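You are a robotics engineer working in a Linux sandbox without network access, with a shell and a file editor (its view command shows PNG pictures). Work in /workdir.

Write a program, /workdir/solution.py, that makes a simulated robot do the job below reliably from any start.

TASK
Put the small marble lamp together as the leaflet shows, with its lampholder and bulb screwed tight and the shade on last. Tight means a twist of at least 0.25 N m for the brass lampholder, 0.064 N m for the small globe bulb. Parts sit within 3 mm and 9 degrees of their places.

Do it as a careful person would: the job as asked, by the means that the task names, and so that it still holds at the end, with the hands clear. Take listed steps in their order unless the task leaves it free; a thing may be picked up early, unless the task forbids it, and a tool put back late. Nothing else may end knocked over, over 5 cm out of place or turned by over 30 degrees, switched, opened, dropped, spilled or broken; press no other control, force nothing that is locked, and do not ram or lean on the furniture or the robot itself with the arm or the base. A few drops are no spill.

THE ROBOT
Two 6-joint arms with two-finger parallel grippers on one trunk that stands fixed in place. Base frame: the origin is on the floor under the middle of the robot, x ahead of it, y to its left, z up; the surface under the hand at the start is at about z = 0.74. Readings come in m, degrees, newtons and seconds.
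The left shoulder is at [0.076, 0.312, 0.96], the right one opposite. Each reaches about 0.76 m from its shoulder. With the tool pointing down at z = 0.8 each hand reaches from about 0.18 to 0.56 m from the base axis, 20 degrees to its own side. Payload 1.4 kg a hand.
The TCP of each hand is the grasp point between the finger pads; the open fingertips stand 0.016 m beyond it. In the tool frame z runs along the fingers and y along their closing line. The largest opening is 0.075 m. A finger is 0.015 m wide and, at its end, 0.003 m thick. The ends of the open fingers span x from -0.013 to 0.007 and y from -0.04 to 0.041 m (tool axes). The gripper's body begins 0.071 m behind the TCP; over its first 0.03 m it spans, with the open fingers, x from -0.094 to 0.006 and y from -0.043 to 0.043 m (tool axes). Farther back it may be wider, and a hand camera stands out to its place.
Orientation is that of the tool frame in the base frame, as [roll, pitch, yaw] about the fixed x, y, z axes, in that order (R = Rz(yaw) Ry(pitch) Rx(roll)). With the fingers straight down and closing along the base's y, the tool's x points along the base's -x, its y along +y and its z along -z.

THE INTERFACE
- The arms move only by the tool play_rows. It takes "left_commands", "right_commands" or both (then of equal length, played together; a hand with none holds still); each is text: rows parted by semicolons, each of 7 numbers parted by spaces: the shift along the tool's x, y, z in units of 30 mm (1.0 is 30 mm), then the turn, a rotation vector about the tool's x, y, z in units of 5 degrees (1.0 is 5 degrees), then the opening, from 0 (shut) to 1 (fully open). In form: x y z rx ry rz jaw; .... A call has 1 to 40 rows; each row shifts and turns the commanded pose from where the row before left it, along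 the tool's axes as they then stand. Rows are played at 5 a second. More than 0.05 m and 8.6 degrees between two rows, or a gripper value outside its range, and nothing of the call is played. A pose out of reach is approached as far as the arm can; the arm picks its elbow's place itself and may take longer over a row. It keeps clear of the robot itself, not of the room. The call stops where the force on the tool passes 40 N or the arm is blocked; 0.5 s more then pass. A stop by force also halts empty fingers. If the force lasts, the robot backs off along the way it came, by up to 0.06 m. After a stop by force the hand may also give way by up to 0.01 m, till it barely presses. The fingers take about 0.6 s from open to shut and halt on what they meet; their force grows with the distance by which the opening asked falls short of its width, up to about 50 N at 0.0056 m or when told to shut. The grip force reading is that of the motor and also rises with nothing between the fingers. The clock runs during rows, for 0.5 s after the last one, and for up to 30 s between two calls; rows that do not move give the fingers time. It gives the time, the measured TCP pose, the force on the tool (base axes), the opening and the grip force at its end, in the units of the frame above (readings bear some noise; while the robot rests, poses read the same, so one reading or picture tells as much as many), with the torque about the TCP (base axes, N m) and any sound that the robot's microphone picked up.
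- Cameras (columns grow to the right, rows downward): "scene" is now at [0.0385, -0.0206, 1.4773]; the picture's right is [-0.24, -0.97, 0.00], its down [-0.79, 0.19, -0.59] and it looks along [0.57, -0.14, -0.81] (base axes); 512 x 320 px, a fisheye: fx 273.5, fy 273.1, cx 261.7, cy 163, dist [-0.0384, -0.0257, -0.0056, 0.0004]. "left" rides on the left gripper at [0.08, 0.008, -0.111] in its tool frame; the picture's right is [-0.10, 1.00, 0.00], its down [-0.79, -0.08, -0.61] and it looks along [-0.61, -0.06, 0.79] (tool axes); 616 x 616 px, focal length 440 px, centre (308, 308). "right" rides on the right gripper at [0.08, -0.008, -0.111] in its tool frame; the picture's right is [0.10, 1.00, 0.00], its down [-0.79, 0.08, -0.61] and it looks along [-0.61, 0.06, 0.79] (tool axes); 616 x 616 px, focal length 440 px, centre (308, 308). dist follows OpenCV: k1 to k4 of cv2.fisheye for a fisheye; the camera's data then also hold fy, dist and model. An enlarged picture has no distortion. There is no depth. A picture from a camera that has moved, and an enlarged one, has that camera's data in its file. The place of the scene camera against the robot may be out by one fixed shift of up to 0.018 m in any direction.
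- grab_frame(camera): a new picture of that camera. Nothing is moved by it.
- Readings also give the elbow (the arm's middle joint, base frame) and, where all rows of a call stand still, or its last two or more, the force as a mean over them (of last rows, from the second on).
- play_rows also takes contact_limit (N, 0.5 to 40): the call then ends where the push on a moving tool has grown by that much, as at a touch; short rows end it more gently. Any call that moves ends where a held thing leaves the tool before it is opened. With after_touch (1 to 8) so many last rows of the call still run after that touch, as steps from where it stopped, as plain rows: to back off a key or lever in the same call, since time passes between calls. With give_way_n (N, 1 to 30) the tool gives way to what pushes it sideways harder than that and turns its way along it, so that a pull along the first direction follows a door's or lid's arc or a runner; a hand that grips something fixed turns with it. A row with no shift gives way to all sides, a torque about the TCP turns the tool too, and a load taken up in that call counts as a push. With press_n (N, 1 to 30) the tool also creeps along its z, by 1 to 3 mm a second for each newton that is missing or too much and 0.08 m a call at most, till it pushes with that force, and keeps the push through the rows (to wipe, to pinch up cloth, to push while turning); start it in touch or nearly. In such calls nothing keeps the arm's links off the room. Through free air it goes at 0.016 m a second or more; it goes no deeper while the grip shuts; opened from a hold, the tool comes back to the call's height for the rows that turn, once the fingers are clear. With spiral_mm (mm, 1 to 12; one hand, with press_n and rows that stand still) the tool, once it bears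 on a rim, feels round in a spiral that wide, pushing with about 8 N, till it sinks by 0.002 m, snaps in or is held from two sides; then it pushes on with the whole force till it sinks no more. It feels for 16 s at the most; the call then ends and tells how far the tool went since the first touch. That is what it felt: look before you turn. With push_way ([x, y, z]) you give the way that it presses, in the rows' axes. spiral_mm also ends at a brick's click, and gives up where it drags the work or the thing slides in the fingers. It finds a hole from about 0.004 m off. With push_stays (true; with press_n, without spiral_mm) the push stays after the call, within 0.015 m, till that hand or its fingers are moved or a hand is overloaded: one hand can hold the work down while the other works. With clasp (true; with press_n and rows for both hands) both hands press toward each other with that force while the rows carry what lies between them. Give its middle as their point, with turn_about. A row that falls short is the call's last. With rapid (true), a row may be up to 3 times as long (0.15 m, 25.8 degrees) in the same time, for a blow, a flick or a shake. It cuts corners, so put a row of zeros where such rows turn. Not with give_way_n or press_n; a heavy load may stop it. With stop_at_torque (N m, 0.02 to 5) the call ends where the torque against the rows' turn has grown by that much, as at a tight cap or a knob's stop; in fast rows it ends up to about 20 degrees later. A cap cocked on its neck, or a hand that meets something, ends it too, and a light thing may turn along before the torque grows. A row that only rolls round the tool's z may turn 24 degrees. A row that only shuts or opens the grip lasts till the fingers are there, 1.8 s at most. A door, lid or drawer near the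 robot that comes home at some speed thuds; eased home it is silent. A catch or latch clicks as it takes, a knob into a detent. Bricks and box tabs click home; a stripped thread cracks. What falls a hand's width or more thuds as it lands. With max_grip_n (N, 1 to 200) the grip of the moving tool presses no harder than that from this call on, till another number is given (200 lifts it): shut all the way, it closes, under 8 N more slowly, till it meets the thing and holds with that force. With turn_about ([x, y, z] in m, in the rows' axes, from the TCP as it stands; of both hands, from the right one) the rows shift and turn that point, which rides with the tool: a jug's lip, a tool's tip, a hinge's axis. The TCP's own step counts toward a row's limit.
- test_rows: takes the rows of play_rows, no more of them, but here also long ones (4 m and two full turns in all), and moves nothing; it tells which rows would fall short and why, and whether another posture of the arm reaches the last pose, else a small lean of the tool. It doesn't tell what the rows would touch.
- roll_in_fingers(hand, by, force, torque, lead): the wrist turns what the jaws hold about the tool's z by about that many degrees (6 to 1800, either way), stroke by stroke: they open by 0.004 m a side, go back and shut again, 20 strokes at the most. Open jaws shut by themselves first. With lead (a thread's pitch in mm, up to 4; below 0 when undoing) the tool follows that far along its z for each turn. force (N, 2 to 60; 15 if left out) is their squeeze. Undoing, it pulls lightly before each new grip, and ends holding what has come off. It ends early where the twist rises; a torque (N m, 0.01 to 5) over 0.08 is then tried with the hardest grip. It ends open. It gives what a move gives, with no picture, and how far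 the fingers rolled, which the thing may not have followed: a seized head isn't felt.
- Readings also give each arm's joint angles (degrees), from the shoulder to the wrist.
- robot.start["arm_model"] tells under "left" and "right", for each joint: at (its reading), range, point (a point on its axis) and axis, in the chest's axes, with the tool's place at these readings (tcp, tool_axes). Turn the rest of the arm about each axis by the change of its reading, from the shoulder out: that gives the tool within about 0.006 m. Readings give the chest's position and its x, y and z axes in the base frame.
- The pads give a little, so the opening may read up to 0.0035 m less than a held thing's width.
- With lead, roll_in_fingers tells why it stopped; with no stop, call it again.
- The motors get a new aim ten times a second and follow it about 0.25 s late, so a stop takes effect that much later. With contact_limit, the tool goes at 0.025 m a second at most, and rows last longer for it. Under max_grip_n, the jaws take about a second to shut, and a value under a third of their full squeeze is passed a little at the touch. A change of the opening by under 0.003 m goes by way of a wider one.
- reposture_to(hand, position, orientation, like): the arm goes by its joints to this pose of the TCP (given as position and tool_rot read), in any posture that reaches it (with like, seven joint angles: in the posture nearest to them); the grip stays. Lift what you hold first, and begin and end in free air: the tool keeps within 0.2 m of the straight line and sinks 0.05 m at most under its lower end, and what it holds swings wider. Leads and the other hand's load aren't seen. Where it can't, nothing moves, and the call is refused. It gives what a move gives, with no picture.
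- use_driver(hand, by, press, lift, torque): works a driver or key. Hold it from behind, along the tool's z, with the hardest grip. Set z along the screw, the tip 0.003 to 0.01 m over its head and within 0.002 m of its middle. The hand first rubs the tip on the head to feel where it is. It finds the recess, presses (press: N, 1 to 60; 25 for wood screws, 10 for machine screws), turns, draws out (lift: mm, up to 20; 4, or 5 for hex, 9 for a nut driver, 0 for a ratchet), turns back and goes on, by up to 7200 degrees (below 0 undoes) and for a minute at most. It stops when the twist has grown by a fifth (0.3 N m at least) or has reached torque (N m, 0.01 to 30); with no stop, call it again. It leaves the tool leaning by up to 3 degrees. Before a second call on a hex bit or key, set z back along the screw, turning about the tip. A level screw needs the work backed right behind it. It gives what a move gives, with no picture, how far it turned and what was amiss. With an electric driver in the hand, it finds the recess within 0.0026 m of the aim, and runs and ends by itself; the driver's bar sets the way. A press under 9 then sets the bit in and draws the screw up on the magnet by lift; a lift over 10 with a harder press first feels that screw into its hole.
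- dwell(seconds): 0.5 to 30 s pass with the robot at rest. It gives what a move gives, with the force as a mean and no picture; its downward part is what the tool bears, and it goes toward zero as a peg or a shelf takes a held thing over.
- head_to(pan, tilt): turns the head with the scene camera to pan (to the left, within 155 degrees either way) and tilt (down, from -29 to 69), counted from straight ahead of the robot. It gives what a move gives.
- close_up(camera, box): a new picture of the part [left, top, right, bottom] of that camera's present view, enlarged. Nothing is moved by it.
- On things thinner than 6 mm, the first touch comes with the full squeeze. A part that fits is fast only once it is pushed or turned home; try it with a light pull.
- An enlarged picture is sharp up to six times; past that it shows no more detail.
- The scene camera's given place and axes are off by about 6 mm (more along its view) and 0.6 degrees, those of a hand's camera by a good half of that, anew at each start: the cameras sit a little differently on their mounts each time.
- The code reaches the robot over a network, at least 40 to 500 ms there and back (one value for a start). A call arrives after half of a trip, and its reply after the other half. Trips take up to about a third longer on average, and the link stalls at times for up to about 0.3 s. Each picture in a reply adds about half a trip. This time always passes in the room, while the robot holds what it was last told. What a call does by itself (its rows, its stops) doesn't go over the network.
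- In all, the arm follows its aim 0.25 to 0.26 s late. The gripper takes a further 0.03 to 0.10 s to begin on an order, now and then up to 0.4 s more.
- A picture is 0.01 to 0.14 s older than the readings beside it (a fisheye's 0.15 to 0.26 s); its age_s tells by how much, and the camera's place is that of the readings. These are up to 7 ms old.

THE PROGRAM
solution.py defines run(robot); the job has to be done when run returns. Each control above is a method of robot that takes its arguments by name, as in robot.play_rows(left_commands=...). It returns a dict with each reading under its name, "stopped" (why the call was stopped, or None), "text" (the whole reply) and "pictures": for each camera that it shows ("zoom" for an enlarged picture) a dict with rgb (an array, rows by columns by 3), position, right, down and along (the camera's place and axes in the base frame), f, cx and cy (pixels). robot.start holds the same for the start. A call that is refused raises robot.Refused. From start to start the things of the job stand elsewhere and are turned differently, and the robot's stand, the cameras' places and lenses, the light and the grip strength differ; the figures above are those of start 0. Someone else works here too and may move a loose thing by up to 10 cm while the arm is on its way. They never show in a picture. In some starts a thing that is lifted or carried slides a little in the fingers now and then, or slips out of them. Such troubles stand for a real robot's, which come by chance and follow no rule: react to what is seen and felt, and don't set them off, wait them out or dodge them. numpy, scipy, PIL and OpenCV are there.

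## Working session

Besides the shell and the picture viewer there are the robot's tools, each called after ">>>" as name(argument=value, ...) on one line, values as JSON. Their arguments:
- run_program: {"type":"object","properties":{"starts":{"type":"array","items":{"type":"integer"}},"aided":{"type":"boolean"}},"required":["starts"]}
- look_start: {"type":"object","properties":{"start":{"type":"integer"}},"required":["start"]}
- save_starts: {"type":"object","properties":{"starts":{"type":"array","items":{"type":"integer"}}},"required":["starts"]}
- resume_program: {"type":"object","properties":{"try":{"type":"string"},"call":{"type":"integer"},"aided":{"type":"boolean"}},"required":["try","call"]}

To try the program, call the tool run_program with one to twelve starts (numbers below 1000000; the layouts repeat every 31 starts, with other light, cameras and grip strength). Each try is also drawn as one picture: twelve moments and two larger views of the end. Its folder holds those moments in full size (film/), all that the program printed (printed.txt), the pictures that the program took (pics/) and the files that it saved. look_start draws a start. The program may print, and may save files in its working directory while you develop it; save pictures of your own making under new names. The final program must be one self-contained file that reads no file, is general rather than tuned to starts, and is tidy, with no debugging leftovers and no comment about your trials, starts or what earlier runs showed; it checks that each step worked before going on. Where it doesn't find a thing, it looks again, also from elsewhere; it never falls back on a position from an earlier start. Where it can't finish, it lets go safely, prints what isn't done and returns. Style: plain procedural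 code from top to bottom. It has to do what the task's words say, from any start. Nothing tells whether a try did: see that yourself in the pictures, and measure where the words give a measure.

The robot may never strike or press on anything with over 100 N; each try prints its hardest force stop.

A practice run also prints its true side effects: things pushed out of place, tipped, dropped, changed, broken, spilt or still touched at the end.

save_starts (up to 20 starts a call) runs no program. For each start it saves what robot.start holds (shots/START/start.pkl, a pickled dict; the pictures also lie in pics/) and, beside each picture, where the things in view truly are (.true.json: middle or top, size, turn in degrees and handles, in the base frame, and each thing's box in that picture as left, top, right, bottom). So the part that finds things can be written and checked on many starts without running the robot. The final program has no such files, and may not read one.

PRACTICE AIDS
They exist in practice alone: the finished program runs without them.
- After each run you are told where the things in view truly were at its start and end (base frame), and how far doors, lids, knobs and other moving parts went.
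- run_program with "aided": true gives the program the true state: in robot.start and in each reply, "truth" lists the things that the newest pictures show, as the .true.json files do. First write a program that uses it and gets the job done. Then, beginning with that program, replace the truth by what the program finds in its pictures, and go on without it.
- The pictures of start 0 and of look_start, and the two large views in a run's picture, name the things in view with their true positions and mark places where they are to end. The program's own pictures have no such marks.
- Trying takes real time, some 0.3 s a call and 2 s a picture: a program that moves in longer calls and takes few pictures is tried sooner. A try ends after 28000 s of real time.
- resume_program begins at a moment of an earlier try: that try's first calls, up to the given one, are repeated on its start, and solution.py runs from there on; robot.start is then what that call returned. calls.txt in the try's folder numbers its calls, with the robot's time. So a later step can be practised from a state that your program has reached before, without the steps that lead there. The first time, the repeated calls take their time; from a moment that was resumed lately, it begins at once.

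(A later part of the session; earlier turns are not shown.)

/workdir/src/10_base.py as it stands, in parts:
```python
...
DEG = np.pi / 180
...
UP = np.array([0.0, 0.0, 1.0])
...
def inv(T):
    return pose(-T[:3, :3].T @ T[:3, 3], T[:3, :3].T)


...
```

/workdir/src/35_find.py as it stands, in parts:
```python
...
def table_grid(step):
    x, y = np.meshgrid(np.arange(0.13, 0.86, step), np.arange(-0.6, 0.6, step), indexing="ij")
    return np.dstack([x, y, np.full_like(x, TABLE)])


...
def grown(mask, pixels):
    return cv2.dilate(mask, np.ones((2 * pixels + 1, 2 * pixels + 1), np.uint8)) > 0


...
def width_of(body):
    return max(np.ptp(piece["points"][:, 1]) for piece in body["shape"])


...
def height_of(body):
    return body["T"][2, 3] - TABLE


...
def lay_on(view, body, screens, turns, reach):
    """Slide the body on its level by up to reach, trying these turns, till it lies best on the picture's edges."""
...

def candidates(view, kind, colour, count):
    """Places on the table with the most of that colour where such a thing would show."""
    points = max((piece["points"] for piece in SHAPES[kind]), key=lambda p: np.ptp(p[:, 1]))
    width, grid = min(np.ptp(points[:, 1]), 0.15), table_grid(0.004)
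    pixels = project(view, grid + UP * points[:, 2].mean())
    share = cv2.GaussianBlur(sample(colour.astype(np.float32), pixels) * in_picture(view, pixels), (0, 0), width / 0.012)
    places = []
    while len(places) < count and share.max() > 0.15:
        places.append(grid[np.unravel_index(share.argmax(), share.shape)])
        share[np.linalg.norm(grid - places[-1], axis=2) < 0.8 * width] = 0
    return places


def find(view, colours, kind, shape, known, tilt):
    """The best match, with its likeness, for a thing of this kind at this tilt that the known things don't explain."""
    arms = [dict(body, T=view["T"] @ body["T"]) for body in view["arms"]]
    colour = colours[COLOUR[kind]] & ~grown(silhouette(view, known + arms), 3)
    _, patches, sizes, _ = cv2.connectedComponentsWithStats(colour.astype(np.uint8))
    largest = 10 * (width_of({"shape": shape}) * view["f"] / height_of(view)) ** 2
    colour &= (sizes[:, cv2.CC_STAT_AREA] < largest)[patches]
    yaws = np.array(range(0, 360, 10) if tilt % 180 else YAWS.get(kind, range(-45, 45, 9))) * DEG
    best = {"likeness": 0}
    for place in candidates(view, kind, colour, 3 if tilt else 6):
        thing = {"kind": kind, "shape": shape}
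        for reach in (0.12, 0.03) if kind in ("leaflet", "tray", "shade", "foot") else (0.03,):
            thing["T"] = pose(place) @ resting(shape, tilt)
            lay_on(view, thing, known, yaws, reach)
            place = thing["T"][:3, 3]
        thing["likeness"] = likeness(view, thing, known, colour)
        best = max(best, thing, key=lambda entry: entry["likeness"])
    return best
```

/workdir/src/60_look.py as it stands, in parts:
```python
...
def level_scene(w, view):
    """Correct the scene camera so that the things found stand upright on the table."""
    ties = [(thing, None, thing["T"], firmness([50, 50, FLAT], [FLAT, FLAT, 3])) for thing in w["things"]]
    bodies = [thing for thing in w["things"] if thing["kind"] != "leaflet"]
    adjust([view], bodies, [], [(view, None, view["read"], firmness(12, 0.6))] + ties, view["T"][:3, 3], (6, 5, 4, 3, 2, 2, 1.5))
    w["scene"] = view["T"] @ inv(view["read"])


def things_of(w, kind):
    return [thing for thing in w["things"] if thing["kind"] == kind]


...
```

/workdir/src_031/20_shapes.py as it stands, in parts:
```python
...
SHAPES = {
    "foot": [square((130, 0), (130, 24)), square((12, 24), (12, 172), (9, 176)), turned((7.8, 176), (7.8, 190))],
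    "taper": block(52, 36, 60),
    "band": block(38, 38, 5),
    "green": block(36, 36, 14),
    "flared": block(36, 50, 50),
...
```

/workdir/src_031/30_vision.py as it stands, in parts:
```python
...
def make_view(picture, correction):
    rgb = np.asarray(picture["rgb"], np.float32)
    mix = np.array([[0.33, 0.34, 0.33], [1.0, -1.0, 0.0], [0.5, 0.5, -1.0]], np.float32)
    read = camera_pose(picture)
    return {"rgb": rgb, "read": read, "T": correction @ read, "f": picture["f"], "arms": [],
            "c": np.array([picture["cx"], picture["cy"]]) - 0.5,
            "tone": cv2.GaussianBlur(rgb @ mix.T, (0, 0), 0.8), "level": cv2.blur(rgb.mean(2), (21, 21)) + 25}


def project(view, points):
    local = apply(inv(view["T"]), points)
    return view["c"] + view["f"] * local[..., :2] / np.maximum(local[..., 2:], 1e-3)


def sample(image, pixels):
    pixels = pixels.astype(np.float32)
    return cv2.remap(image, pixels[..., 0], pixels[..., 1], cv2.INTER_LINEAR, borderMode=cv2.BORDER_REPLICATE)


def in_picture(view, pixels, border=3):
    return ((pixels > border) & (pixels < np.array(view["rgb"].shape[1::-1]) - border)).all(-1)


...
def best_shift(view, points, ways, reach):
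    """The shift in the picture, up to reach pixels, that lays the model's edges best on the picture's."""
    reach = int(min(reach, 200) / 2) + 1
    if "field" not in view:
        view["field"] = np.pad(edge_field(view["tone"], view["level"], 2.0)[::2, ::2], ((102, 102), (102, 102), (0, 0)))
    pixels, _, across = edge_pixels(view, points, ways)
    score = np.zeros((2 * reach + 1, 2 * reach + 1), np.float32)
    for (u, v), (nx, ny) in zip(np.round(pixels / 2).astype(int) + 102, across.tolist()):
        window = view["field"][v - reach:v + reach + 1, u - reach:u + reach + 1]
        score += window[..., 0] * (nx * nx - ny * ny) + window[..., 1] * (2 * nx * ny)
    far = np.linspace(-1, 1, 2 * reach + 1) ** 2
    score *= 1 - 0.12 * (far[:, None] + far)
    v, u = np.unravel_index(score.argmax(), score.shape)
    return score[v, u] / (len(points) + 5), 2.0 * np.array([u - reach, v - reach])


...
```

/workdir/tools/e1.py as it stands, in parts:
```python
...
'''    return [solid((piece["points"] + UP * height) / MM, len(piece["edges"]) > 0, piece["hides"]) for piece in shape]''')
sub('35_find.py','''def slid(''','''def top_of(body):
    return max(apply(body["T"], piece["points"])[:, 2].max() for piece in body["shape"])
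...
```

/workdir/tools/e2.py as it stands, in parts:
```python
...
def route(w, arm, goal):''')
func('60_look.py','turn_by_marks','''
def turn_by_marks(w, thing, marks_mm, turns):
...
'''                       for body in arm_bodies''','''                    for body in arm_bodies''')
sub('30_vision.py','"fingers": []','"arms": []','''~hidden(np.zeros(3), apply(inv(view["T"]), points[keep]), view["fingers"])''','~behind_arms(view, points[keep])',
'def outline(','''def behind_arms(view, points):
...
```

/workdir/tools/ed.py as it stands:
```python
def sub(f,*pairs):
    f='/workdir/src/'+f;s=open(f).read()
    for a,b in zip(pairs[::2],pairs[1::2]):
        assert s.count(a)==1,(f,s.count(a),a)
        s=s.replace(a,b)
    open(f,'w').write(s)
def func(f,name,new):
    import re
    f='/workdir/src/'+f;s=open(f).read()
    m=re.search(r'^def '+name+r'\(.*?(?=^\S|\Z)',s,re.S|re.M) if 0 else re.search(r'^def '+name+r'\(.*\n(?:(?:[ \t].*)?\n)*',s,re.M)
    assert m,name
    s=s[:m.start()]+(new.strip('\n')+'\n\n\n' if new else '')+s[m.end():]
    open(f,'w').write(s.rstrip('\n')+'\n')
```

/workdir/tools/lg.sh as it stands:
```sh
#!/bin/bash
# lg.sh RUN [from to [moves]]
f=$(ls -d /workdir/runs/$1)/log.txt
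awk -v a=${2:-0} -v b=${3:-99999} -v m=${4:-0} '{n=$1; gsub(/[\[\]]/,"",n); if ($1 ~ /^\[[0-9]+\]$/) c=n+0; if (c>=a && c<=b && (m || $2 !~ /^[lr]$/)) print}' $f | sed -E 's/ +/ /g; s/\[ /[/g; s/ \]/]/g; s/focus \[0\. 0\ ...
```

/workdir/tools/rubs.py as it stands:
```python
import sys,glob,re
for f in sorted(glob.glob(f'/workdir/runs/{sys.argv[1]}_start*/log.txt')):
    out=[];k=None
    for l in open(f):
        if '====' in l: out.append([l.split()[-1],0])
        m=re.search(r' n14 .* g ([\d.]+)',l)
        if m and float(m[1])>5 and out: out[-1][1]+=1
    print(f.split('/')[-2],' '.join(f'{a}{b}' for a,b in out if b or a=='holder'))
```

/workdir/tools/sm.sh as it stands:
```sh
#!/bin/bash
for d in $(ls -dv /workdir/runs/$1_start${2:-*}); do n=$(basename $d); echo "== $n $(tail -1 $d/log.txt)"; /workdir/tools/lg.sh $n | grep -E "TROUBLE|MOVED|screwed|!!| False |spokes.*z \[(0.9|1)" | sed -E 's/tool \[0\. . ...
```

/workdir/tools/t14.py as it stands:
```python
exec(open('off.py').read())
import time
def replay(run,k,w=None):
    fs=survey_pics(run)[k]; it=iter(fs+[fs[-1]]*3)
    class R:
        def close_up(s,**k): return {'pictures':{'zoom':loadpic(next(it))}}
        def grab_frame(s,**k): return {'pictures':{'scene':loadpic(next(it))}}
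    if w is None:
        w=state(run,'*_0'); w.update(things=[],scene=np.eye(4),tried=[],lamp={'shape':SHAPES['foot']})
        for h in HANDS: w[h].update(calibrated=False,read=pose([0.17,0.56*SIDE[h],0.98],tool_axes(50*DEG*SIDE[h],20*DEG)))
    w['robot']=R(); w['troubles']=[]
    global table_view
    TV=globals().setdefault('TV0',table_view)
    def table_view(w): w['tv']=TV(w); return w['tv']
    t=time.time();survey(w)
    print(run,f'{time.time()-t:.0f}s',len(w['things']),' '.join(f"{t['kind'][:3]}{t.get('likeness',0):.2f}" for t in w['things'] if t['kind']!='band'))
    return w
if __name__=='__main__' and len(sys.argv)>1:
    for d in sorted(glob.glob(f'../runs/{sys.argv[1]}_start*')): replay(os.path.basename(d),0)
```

View /workdir/v/a.png

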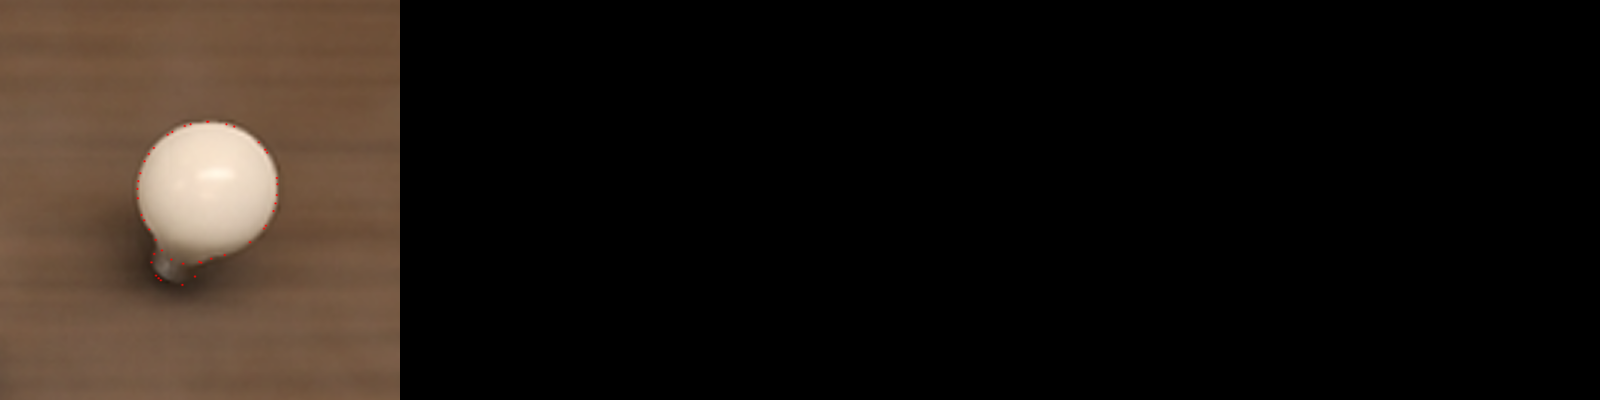

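```bash
cd /workdir/tools; cat > e.py <<'E'
from ed import *
func('35_find.py','candidates','''
def candidates(view, kind, colour, count):
    """Places on the table where a patch of that colour, and of a fitting size, shows as such a thing would."""
    points = max((piece["points"] for piece in SHAPES[kind]), key=lambda p: np.ptp(p[:, 1]))
    width, grid = min(np.ptp(points[:, 1]), 0.2), table_grid(0.004)
    pixels = project(view, grid + UP * points[:, 2].mean())
    covered = sample(colour.astype(np.uint8), pixels) * in_picture(view, pixels)
    narrow, wide = (cv2.GaussianBlur(covered.astype(np.float32), (0, 0), width / span) for span in (0.012, 0.005))
    share, patches, places = narrow - wide, cv2.connectedComponents(covered)[1], []
    while len(places) < count and share.max() > 0.08:
        best = np.unravel_index(share.argmax(), share.shape)
        places.append(grid[best])
        share[np.linalg.norm(grid - grid[best], axis=2) < 0.8 * width] = 0
        share[grown((patches == patches[best]).astype(np.uint8), 2)] *= 0.7
    return places
''')
sub('35_find.py','''    _, patches, sizes, _ = cv2.connectedComponentsWithStats(colour.astype(np.uint8))
    largest = 10 * (width_of({"shape": shape}) * view["f"] / height_of(view)) ** 2
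    colour &= (sizes[:, cv2.CC_STAT_AREA] < largest)[patches]
''','''    if kind == "leaflet":
        view = without_print(view)
''','''def find(view,''','''def without_print(view):
    return dict(view, tone=cv2.morphologyEx(view["tone"], cv2.MORPH_CLOSE, np.ones((9, 9), np.uint8)), field=None)


def find(view,''','3 if tilt else 6','3 if tilt or kind == "leaflet" else 6')
sub('30_vision.py','if "field" not in view:','if view["field"] is None:','"arms": [],','"arms": [], "field": None,')
E
python3 e.py; cat >> t14.py <<'E'
E
sed -i 's/: replay(os.path.basename(d),0)/:\n        w=replay(os.path.basename(d),0); ims.append(cv2.resize(draw(w["tv"],w["things"]),None,fx=.4,fy=.4,interpolation=cv2.INTER_AREA))\n    ims+=[ims[0]*0]*(-len(ims)%3); cv2.imwrite("..\/v\/a.png",np.vstack([np.hstack(ims[i:i+3]) for i in range(0,len(ims),3)]))/; s/^import time/import time; ims=[]/' t14.py; python3 t14.py 031
```

```text
031_start0 4s 14 lea0.73 foo0.72 sha0.84 tra0.42 hol0.84 rin0.63 tap0.81 fla0.68 bul0.55 gre0.75 gre0.73
031_start1 5s 14 lea0.72 foo0.75 sha0.76 tra0.52 hol0.89 rin0.65 tap0.86 bul0.85 fla0.62 gre0.72 gre0.65
031_start10 5s 14 lea0.81 foo0.76 sha0.86 tra0.46 hol0.91 rin0.58 bul0.92 tap0.83 fla0.64 gre0.75 gre0.71
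031_start11 4s 14 lea0.70 foo0.55 sha0.61 tra0.38 hol0.82 rin0.67 fla0.63 tap0.61 bul0.54 gre0.71 gre0.67
031_start12 4s 14 lea0.63 foo0.54 sha0.55 tra0.45 hol0.85 rin0.68 fla0.67 tap0.65 bul0.63 gre0.70 gre0.69
031_start14 5s 14 lea0.65 foo0.68 sha0.61 tra0.46 hol0.85 rin0.71 tap0.83 fla0.71 bul0.59 gre0.74 gre0.71
031_start2 4s 14 lea0.65 foo0.70 sha0.63 tra0.45 hol0.90 rin0.51 tap0.82 bul0.67 fla0.63 gre0.72 gre0.63
031_start3 5s 14 lea0.54 foo0.51 sha0.53 tra0.52 hol0.78 rin0.66 tap0.91 fla0.71 bul0.56 gre0.81 gre0.75
031_start5 5s 14 lea0.69 foo0.71 sha0.68 tra0.48 hol0.86 rin0.69 tap0.86 fla0.56 bul0.55 gre0.76 gre0.71
031_start6 6s 14 lea0.66 foo0.66 sha0.65 tra0.40 hol0.86 rin0.67 bul0.68 tap0.62 fla0.56 gre0.70 gre0.65
031_start7 4s 14 lea0.68 foo0.43 sha0.72 tra0.35 hol0.90 rin0.67 tap0.76 bul0.67 fla0.60 gre0.74 gre0.67
031_start8 4s 14 lea0.70 foo0.56 sha0.61 tra0.35 hol0.89 rin0.68 tap0.72 bul0.60 fla0.53 gre0.69 gre0.68
```

View /workdir/v/a.png

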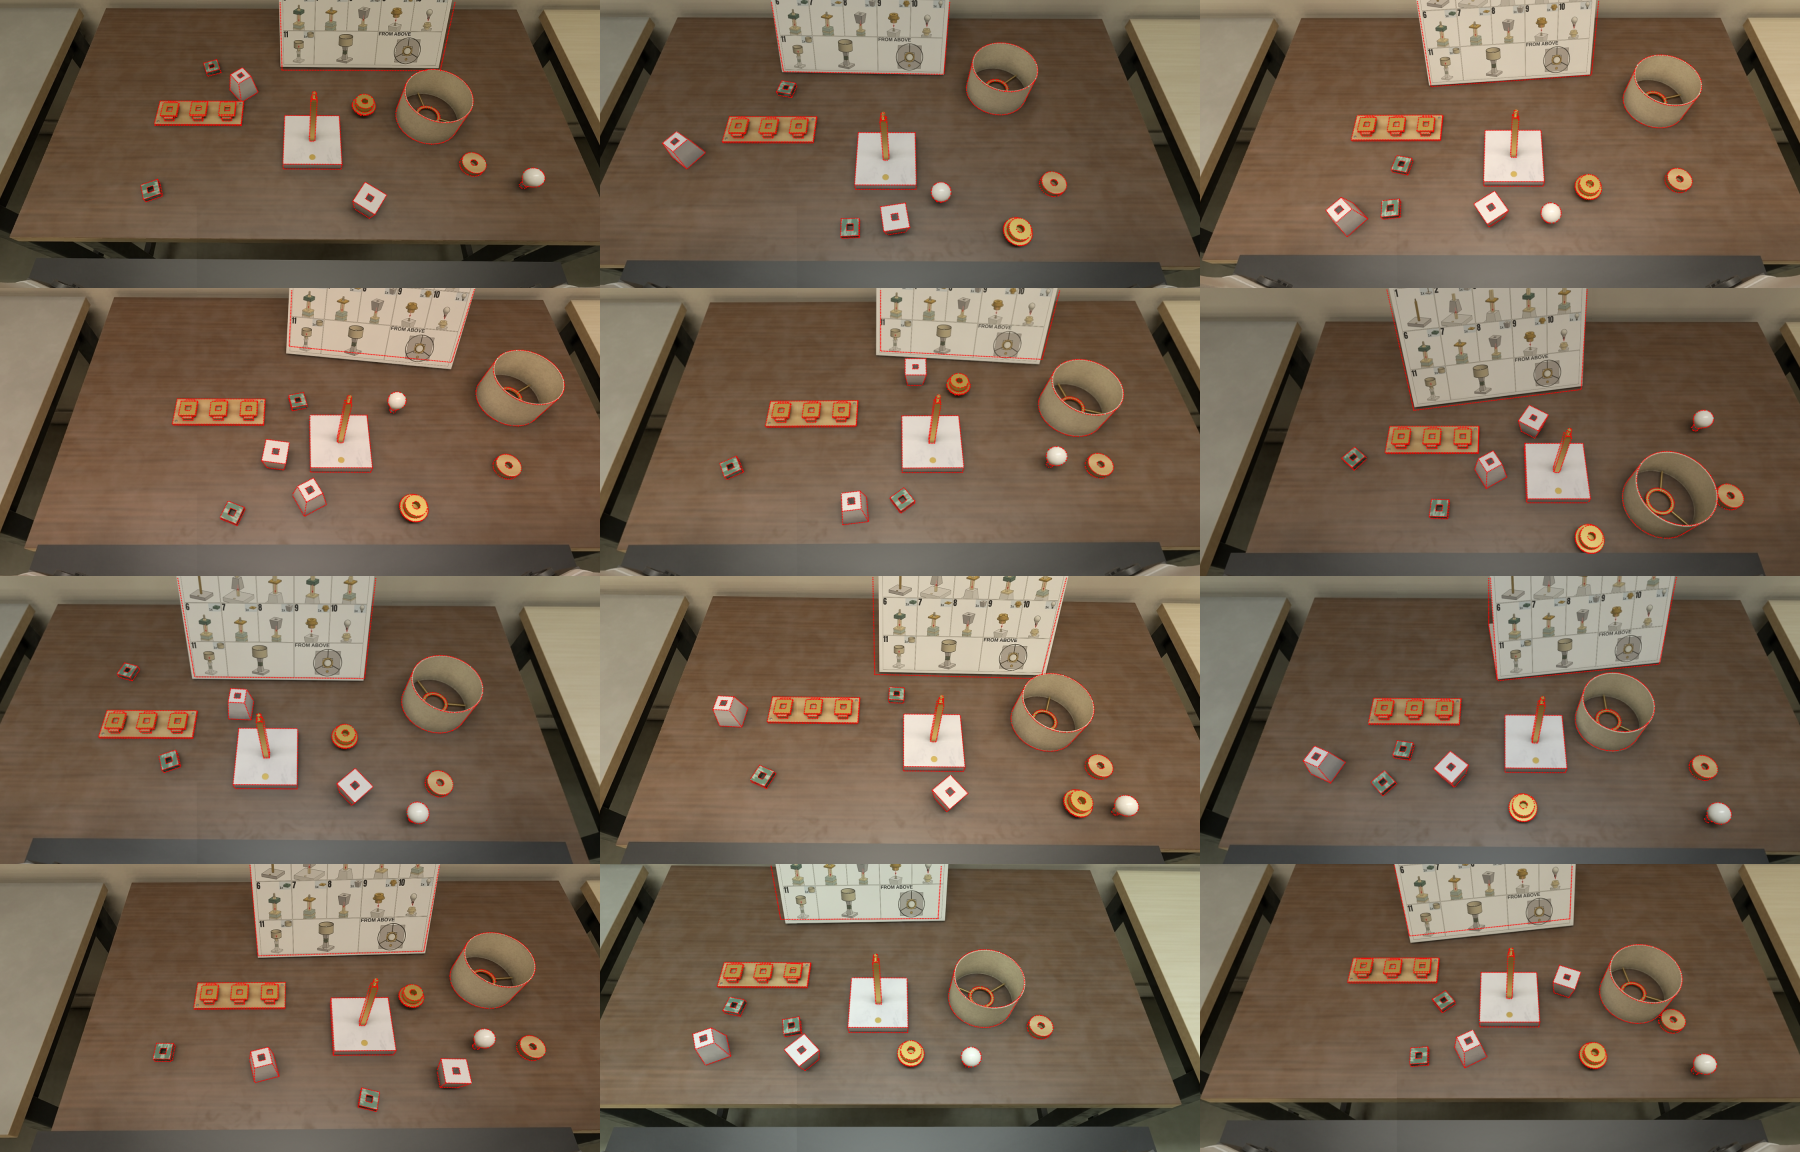

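```bash
cd /workdir/tools; cat > e.py <<'E'
from ed import *
func('35_find.py','without_print','')
sub('35_find.py','''    if kind == "leaflet":
        view = without_print(view)
''','')
sub('30_vision.py','if view["field"] is None:','if "field" not in view:',' "field": None,','')
sub('60_look.py','''    w["scene"] = view["T"] @ inv(view["read"])
''','''    w["scene"] = view["T"] @ inv(view["read"])
    for leaflet in things_of(w, "leaflet"):
        lay_on(view, leaflet, bodies, [-2 * DEG, 0, 2 * DEG], 0.04)
''')
E
python3 e.py; python3 t14.py 031 | cut -c1-60; ./build.sh
```

```text
031_start0 5s 14 lea0.75 foo0.72 sha0.84 tra0.42 hol0.84 rin
031_start1 5s 14 lea0.72 foo0.75 sha0.76 tra0.52 hol0.89 rin
031_start10 5s 14 lea0.81 foo0.76 sha0.86 tra0.46 hol0.91 ri
031_start11 5s 14 lea0.85 foo0.55 sha0.61 tra0.38 hol0.82 ri
031_start12 5s 14 lea0.83 foo0.54 sha0.55 tra0.45 hol0.85 ri
031_start14 6s 14 lea0.64 foo0.68 sha0.61 tra0.46 hol0.85 ri
031_start2 5s 14 lea0.65 foo0.70 sha0.63 tra0.45 hol0.90 rin
031_start3 6s 14 lea0.55 foo0.51 sha0.53 tra0.52 hol0.78 rin
031_start5 5s 14 lea0.69 foo0.71 sha0.68 tra0.48 hol0.86 rin
031_start6 6s 14 lea0.67 foo0.66 sha0.65 tra0.40 hol0.86 rin
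031_start7 5s 14 lea0.82 foo0.43 sha0.72 tra0.35 hol0.90 rin
031_start8 5s 14 lea0.87 foo0.56 sha0.61 tra0.35 hol0.89 rin
```

>>> run_program(starts=[0,1,2,3,11,14], aided=true)

```text
start 0: the program ran to its end; ended at 872 s after 635 calls; force stops 0; side effects: none; picture: runs/033_start0/film.png
truly, at the start (base frame, m): tall marble taper middle [0.612, 0.143, 0.77], turned 130.0 degrees; brass band middle [0.54, 0.315, 0.757], turned -90.0 degrees; brass band middle [0.54, 0.245, 0.757], turned -90.0 degrees; brass band middle [0.54, 0.175, 0.757], turned -90.0 degrees; green marble block middle [0.685, 0.233, 0.747], turned 110.0 degrees; green marble block middle [0.332, 0.318, 0.747], turned -158.0 degrees; flared marble block middle [0.301, -0.144, 0.765], turned -124.0 degrees; small linen lampshade middle [0.532, -0.312, 0.785], turned -80.0 degrees; brass lampholder middle [0.552, -0.157, 0.759], turned 78.0 degrees; small globe bulb middle [0.351, -0.49, 0.772], turned 176.0 degrees
truly, at the end (base frame, m): tall marble taper middle [0.455, -0.03, 0.794], turned 89.0 degrees; brass band middle [0.455, -0.03, 0.864], turned -180.0 degrees; green marble block middle [0.455, -0.03, 0.855], turned 0.0 degrees; flared marble block middle [0.455, -0.03, 0.892], turned -90.0 degrees; small linen lampshade middle [0.532, -0.312, 0.785], turned -80.0 degrees; brass lampholder middle [0.455, -0.03, 0.936], turned 163.0 degrees; small globe bulb middle [0.351, -0.49, 0.772], turned 176.0 degrees
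After 1 of 10 parts: the left arm stopped: stopped in row 1 (left hand): the held thing left the tool; the commanded pose is now the measured one.
After 2 of 10 parts: the green isn't where it should be.
After 8 of 10 parts: no hand can take the bulb.
After 8 of 10 parts: no hand can take the bulb.
After 8 of 10 parts: no hand can take the bulb.
After 8 of 10 parts: no hand can take the bulb.
After 8 of 10 parts: no hand can take the bulb.
After 8 of 10 parts: no hand can take the bulb.
After 8 of 10 parts: no hand can take the bulb.
After 8 of 10 parts: no hand can take the bulb.
Not fitted: bulb, shade.

start 1: the program ran to its end; ended at 1146 s after 734 calls; force stops 0; side effects: none; picture: runs/033_start1/film.png
truly, at the start (base frame, m): tall marble taper middle [0.423, 0.469, 0.77], turned 144.0 degrees; brass band middle [0.49, 0.365, 0.757], turned -90.0 degrees; brass band middle [0.49, 0.295, 0.757], turned -90.0 degrees; brass band middle [0.49, 0.225, 0.757], turned -90.0 degrees; green marble block middle [0.252, 0.089, 0.747], turned 93.0 degrees; green marble block middle [0.609, 0.276, 0.747], turned -12.0 degrees; flared marble block middle [0.261, -0.001, 0.765], turned 99.0 degrees; small linen lampshade middle [0.612, -0.254, 0.785], turned 98.0 degrees; brass lampholder middle [0.242, -0.243, 0.759], turned -146.0 degrees; small globe bulb middle [0.315, -0.094, 0.772], turned 22.0 degrees; marble lamp foot middle [0.405, 0.02, 0.835], turned -90.0 degrees
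truly, at the end (base frame, m): tall marble taper middle [0.405, 0.02, 0.794], turned 90.0 degrees; brass band middle [0.405, 0.02, 0.826], turned 180.0 degrees; brass band middle [0.405, 0.02, 0.864], turned 179.0 degrees; green marble block middle [0.405, 0.02, 0.836], turned 90.0 degrees; green marble block middle [0.405, 0.02, 0.855], turned -91.0 degrees; flared marble block middle [0.405, 0.02, 0.892], turned 89.0 degrees; small linen lampshade middle [0.404, 0.022, 0.978], turned 153.0 degrees; brass lampholder middle [0.405, 0.02, 0.936], turned -177.0 degrees; small globe bulb middle [0.405, 0.02, 0.971], turned 67.0 degrees
The lamp is put together.

start 2: the program ran to its end; ended at 1134 s after 711 calls; force stops 0; side effects: none; picture: runs/033_start2/film.png
truly, at the start (base frame, m): tall marble taper middle [0.481, 0.138, 0.77], turned 177.0 degrees; brass band middle [0.44, 0.415, 0.757], turned -90.0 degrees; brass band middle [0.44, 0.345, 0.757], turned -90.0 degrees; brass band middle [0.44, 0.275, 0.757], turned -90.0 degrees; green marble block middle [0.347, 0.279, 0.747], turned -68.0 degrees; green marble block middle [0.586, 0.426, 0.747], turned -107.0 degrees; flared marble block middle [0.281, -0.109, 0.765], turned -50.0 degrees; small linen lampshade middle [0.499, -0.317, 0.785], turned -65.0 degrees; brass lampholder middle [0.402, -0.098, 0.759], turned 101.0 degrees; small globe bulb middle [0.229, -0.225, 0.772], turned 150.0 degrees
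truly, at the end (base frame, m): tall marble taper middle [0.355, 0.07, 0.794], turned 179.0 degrees; flared marble block middle [0.355, 0.07, 0.892], turned 0.0 degrees; small linen lampshade middle [0.356, 0.071, 0.978], turned 31.0 degrees; brass lampholder middle [0.355, 0.07, 0.936], turned 163.0 degrees; small globe bulb middle [0.355, 0.07, 0.971], turned -166.0 degrees
The lamp is put together.

start 3: the program ran to its end; ended at 1079 s after 763 calls; force stops 0; side effects: none; picture: runs/033_start3/film.png
truly, at the start (base frame, m): tall marble taper middle [0.47, 0.381, 0.77], turned 87.0 degrees; brass band middle [0.49, 0.265, 0.757], turned -90.0 degrees; brass band middle [0.49, 0.195, 0.757], turned -90.0 degrees; brass band middle [0.49, 0.125, 0.757], turned -90.0 degrees; green marble block middle [0.533, 0.001, 0.747], turned 178.0 degrees; green marble block middle [0.32, 0.282, 0.747], turned -22.0 degrees; flared marble block middle [0.276, -0.105, 0.765], turned 40.0 degrees; small linen lampshade middle [0.465, -0.344, 0.785], turned -112.0 degrees; brass lampholder middle [0.265, -0.368, 0.759], turned 21.0 degrees; small globe bulb middle [0.253, -0.45, 0.772], turned 62.0 degrees; marble lamp foot middle [0.405, -0.08, 0.835], turned -90.0 degrees; leaflet middle [0.699, -0.165, 0.873], turned -90.0 degrees
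truly, at the end (base frame, m): tall marble taper middle [0.405, -0.08, 0.794], turned 0.0 degrees; brass band middle [0.405, -0.08, 0.826], turned 180.0 degrees; green marble block middle [0.406, -0.08, 0.836], turned 179.0 degrees; flared marble block middle [0.406, -0.08, 0.892], turned 0.0 degrees; small linen lampshade middle [0.406, -0.078, 0.978], turned -90.0 degrees; brass lampholder middle [0.405, -0.08, 0.936], turned 179.0 degrees; small globe bulb middle [0.405, -0.08, 0.971], turned -88.0 degrees; model shelf middle [0.355, 0.905, 0.757], turned 0.0 degrees
After 3 of 10 parts: the left arm stopped: stopped in row 13 (left hand): the held thing left the tool; the commanded pose is now the measured one.
After 6 of 10 parts: the flared isn't where it should be.
The lamp is put together.

start 11: the program ran to its end; ended at 889 s after 702 calls; force stops 0; side effects: none; picture: runs/033_start11/film.png
truly, at the start (base frame, m): tall marble taper middle [0.278, -0.011, 0.77], turned -151.0 degrees; brass band middle [0.49, 0.265, 0.757], turned -90.0 degrees; brass band middle [0.49, 0.195, 0.757], turned -90.0 degrees; brass band middle [0.49, 0.125, 0.757], turned -90.0 degrees; green marble block middle [0.517, 0.012, 0.747], turned -166.0 degrees; green marble block middle [0.247, 0.143, 0.747], turned 159.0 degrees; flared marble block middle [0.364, 0.058, 0.765], turned -8.0 degrees; small linen lampshade middle [0.531, -0.497, 0.785], turned 91.0 degrees; brass lampholder middle [0.255, -0.219, 0.759], turned -101.0 degrees; small globe bulb middle [0.496, -0.212, 0.772], turned -25.0 degrees; marble lamp foot middle [0.405, -0.08, 0.835], turned -90.0 degrees
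truly, at the end (base frame, m): tall marble taper middle [0.405, -0.08, 0.794], turned 180.0 degrees; brass band middle [0.405, -0.08, 0.826], turned 180.0 degrees; brass band middle [0.405, -0.08, 0.845], turned 180.0 degrees; brass band middle [0.405, -0.08, 0.864], turned 180.0 degrees; green marble block middle [0.405, -0.08, 0.855], turned 180.0 degrees; green marble block middle [0.405, -0.08, 0.836], turned 180.0 degrees; small linen lampshade middle [0.405, -0.079, 0.978], turned 150.0 degrees; brass lampholder middle [0.405, -0.08, 0.936], turned -121.0 degrees; small globe bulb middle [0.405, -0.08, 0.971], turned 65.0 degrees; model shelf middle [0.355, 0.905, 0.757], turned 0.0 degrees
The lamp is put together.

start 14: the program ran to its end; ended at 689 s after 461 calls; force stops 0; side effects: none; picture: runs/033_start14/film.png
truly, at the start (base frame, m): tall marble taper middle [0.357, 0.012, 0.77], turned 121.0 degrees; brass band middle [0.44, 0.215, 0.757], turned -90.0 degrees; brass band middle [0.44, 0.145, 0.757], turned -90.0 degrees; brass band middle [0.44, 0.075, 0.757], turned -90.0 degrees; green marble block middle [0.39, 0.316, 0.747], turned -39.0 degrees; green marble block middle [0.274, 0.116, 0.747], turned 88.0 degrees; flared marble block middle [0.47, -0.084, 0.765], turned 58.0 degrees; small linen lampshade middle [0.29, -0.342, 0.785], turned -107.0 degrees; brass lampholder middle [0.21, -0.183, 0.759], turned 132.0 degrees; small globe bulb middle [0.471, -0.468, 0.772], turned 138.0 degrees; marble lamp foot middle [0.355, -0.13, 0.835], turned -90.0 degrees; leaflet middle [0.656, 0.006, 0.873], turned -81.0 degrees
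truly, at the end (base frame, m): tall marble taper middle [0.355, -0.13, 0.794], turned 90.0 degrees; brass band middle [0.355, -0.13, 0.826], turned 180.0 degrees; green marble block middle [0.356, -0.13, 0.836], turned -90.0 degrees; flared marble block middle [0.355, -0.13, 0.892], turned 90.0 degrees; small linen lampshade middle [0.29, -0.342, 0.785], turned -107.0 degrees; brass lampholder middle [0.21, -0.183, 0.759], turned 132.0 degrees; small globe bulb middle [0.471, -0.468, 0.772], turned 138.0 degrees; model shelf middle [0.305, 0.855, 0.757], turned 0.0 degrees; model end panel middle [0.43, 0.838, 0.782], turned -180.0 degrees
After 7 of 10 parts: the holder isn't where it should be.
After 7 of 10 parts: the holder isn't where it should be.
After 7 of 10 parts: the holder isn't where it should be.
After 7 of 10 parts: the holder isn't where it should be.
After 7 of 10 parts: the holder isn't where it should be.
After 7 of 10 parts: the holder isn't where it should be.
After 7 of 10 parts: the holder isn't where it should be.
After 7 of 10 parts: the left arm stopped: out of reach.
After 7 of 10 parts: the left arm stopped: out of reach.
Not fitted: holder, bulb, shade.
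```

```bash
cd /workdir; tools/sm.sh 033 | cut -c1-170 | head -70; python3 tools/rubs.py 033; ls runs/033_start14/o*jpg | tail -32 | head -12
```

```text
== 033_start0 [635] real 1674 cpu 47 routes 3
[90] !! play_rows stopped in row 1 left hand: the held thing left the tool
[90] TROUBLE the left arm stopped: stopped in row 1 left hand: the held thing left the tool
[159] ** MOVED green marble block [0.346 0.265 0.747] -156.0 0
[159] look left green False [green 0.20/120] 
[161] look left green False [green 0.22/120] 
[161] TROUBLE the green isnt where it should be [take check_look]
[567] screwed 102 median 0.07 last [0.12 0.08 0.07 0.25 0.41 0.33 0.38 0.41]
[571] TROUBLE no hand can take the bulb [take]
== 033_start1 [734] real 2032 cpu 41 routes 3
[536] screwed 112 median 0.08 last [0.25 0.24 0.42 0.33 0.36 0.36 0.52 0.44]
[680] screwed 75 median 0.06 last [0.06 0.07 0.07 0.11 0.2 0.07 0.59 0.45]
[699] spokes 0.3 -> 0.3 TRUE yaw 153.0 tilt 0 z [1.027 1.119] 
[704] spokes -0.2 -> -0.2 TRUE yaw 153.0 tilt 1 z [1.009 1.102] 
[734] spokes 0.2 -> 2.7 TRUE yaw 153.0 tilt 0 z [0.933 1.023] 
== 033_start2 [711] real 1935 cpu 43 routes 3
[507] screwed 106 median 0.08 last [0.17 0.39 0.26 0.27 0.38 0.35 0.59 0.45]
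[652] screwed 74 median 0.06 last [0.08 0.07 0.07 0.05 0.14 0.13 0.44 0.42]
[674] spokes 119.9 -> 119.9 TRUE yaw 32.0 tilt 1 z [1.025 1.118] 
[679] spokes 120.3 -> 120.3 TRUE yaw 32.0 tilt 0 z [1.008 1.099] 
[683] spokes 120.4 -> 120.4 TRUE yaw 32.0 tilt 0 z [1.009 1.1] 
[711] spokes 119.8 -> 120.3 TRUE yaw 31.0 tilt 0 z [0.933 1.023] 
== 033_start3 [763] real 1837 cpu 47 routes 3
[176] !! play_rows stopped in row 13 left hand: the held thing left the tool
[176] TROUBLE the left arm stopped: stopped in row 13 left hand: the held thing left the tool
[181] ** MOVED brass band [0.419 0.145 0.742] 38.0 0
[328] ** MOVED flared marble block [0.294 -0.026 0.765] 38.0 0
[328] look right flared False [flared 0.08/167] 
[330] look right flared False [flared 0.07/166] tool [-0. 0. 0. 0. 0. 0.] focus [0. -0. 0. 0.] TRUE yaw 38.0 tilt 0 z [0.74 0.79] 
[330] TROUBLE the flared isnt where it should be [take check_look]
[566] screwed 102 median 0.09 last [0.15 0.09 0.12 0.46 0.29 0.37 0.65 0.42]
[710] screwed 73 median 0.06 last [0.09 0.03 0.09 0.08 0.1 0.1 0.32 0.29]
[733] spokes 0.3 -> 4.8 TRUE yaw -85.0 tilt 2 z [1.024 1.12] 
[738] spokes -0.1 -> -0.1 TRUE yaw -90.0 tilt 1 z [1.01 1.102] 
[763] spokes -0.7 -> 0.3 TRUE yaw -90.0 tilt 0 z [0.933 1.023] 
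== 033_start11 [702] real 1723 cpu 43 routes 3
[505] screwed 100 median 0.08 last [0.09 0.08 0.08 0.19 0.22 0.21 0.46 0.5]
[651] screwed 75 median 0.06 last [0.01 0.03 0.06 0.16 0.17 0.11 0.27 0.35]
[672] spokes 120.1 -> 127.1 TRUE yaw 157.0 tilt 1 z [1.026 1.119] 
[678] spokes 120.0 -> 120.5 TRUE yaw 150.0 tilt 0 z [1.011 1.103] 
[702] spokes 119.1 -> 120.1 TRUE yaw 150.0 tilt 0 z [0.933 1.023] 
== 033_start14 [461] real 1140 cpu 50 routes 7
[339] look left holder False [holder 0.45/218] 
[341] look left holder False [holder 0.44/218] 
[341] TROUBLE the holder isnt where it should be [take check_look]
[355] look left holder False [holder 0.22/218] 
[357] look left holder False [holder 0.21/218] 
[357] TROUBLE the holder isnt where it should be [take check_look]
[371] look left holder False [holder 0.24/218] 
[373] TROUBLE the holder isnt where it should be [take check_look]
[387] look left holder False [holder 0.43/217] tool [-0. 0. 0. 0. 0. 0.] focus [-0. 0. 0. 0.] TRUE yaw 132.0 tilt 0 z [0.74 0.778] 
[389] look left holder False [holder 0.42/217] tool [-0. 0. 0. 0. 0. 0.] focus [-0. 0. 0. 0.] TRUE yaw 132.0 tilt 0 z [0.74 0.778] 
[389] TROUBLE the holder isnt where it should be [take check_look]
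[403] look left holder False [holder 0.33/219] tool [-0. 0. 0. 0. 0. 0.] focus [-0. 0. 0. 0.] TRUE yaw 132.0 tilt 0 z [0.74 0.778] 
[405] look left holder False [holder 0.32/219] tool [-0. 0. 0. 0. 0. 0.] focus [-0. 0. 0. 0.] TRUE yaw 132.0 tilt 0 z [0.74 0.778] 
[405] TROUBLE the holder isnt where it should be [take check_look]
[419] look left holder False [holder 0.18/216] 
[421] TROUBLE the holder isnt where it should be [take check_look]
[435] look left holder False [holder 0.22/218] 
[437] TROUBLE the holder isnt where it should be [take check_look]
[456] !! play_rows None left hand out of reach approached as far as the arm can: row 1 row 1: the arm would meet the robots body; short by 0.007 m and
[456] TROUBLE the left arm stopped: out of reach [take lower steer move]
[457] !! play_rows None left hand out of reach approached as far as the arm can: row 6 row 6: the arm would meet the robots body; short by 0.021 m and
033_start0 green1 holder0
033_start1 holder0 shade2
033_start11 holder1 shade1
033_start14 band1 green1 band1 holder0 holder0 holder0 holder0 holder0 holder0 holder0 holder0
033_start2 holder0
033_start3 holder0 shade1
runs/033_start14/o0245_look.jpg
runs/033_start14/o0249_look.jpg
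runs/033_start14/o0260_look.jpg
runs/033_start14/o0266_look.jpg
runs/033_start14/o0288_look.jpg
runs/033_start14/o0292_look.jpg
runs/033_start14/o0298_look.jpg
runs/033_start14/o0307_look.jpg
runs/033_start14/o0314_look.jpg
runs/033_start14/o0335_look.jpg
runs/033_start14/o0339_look.jpg
runs/033_start14/o0341_look.jpg
```

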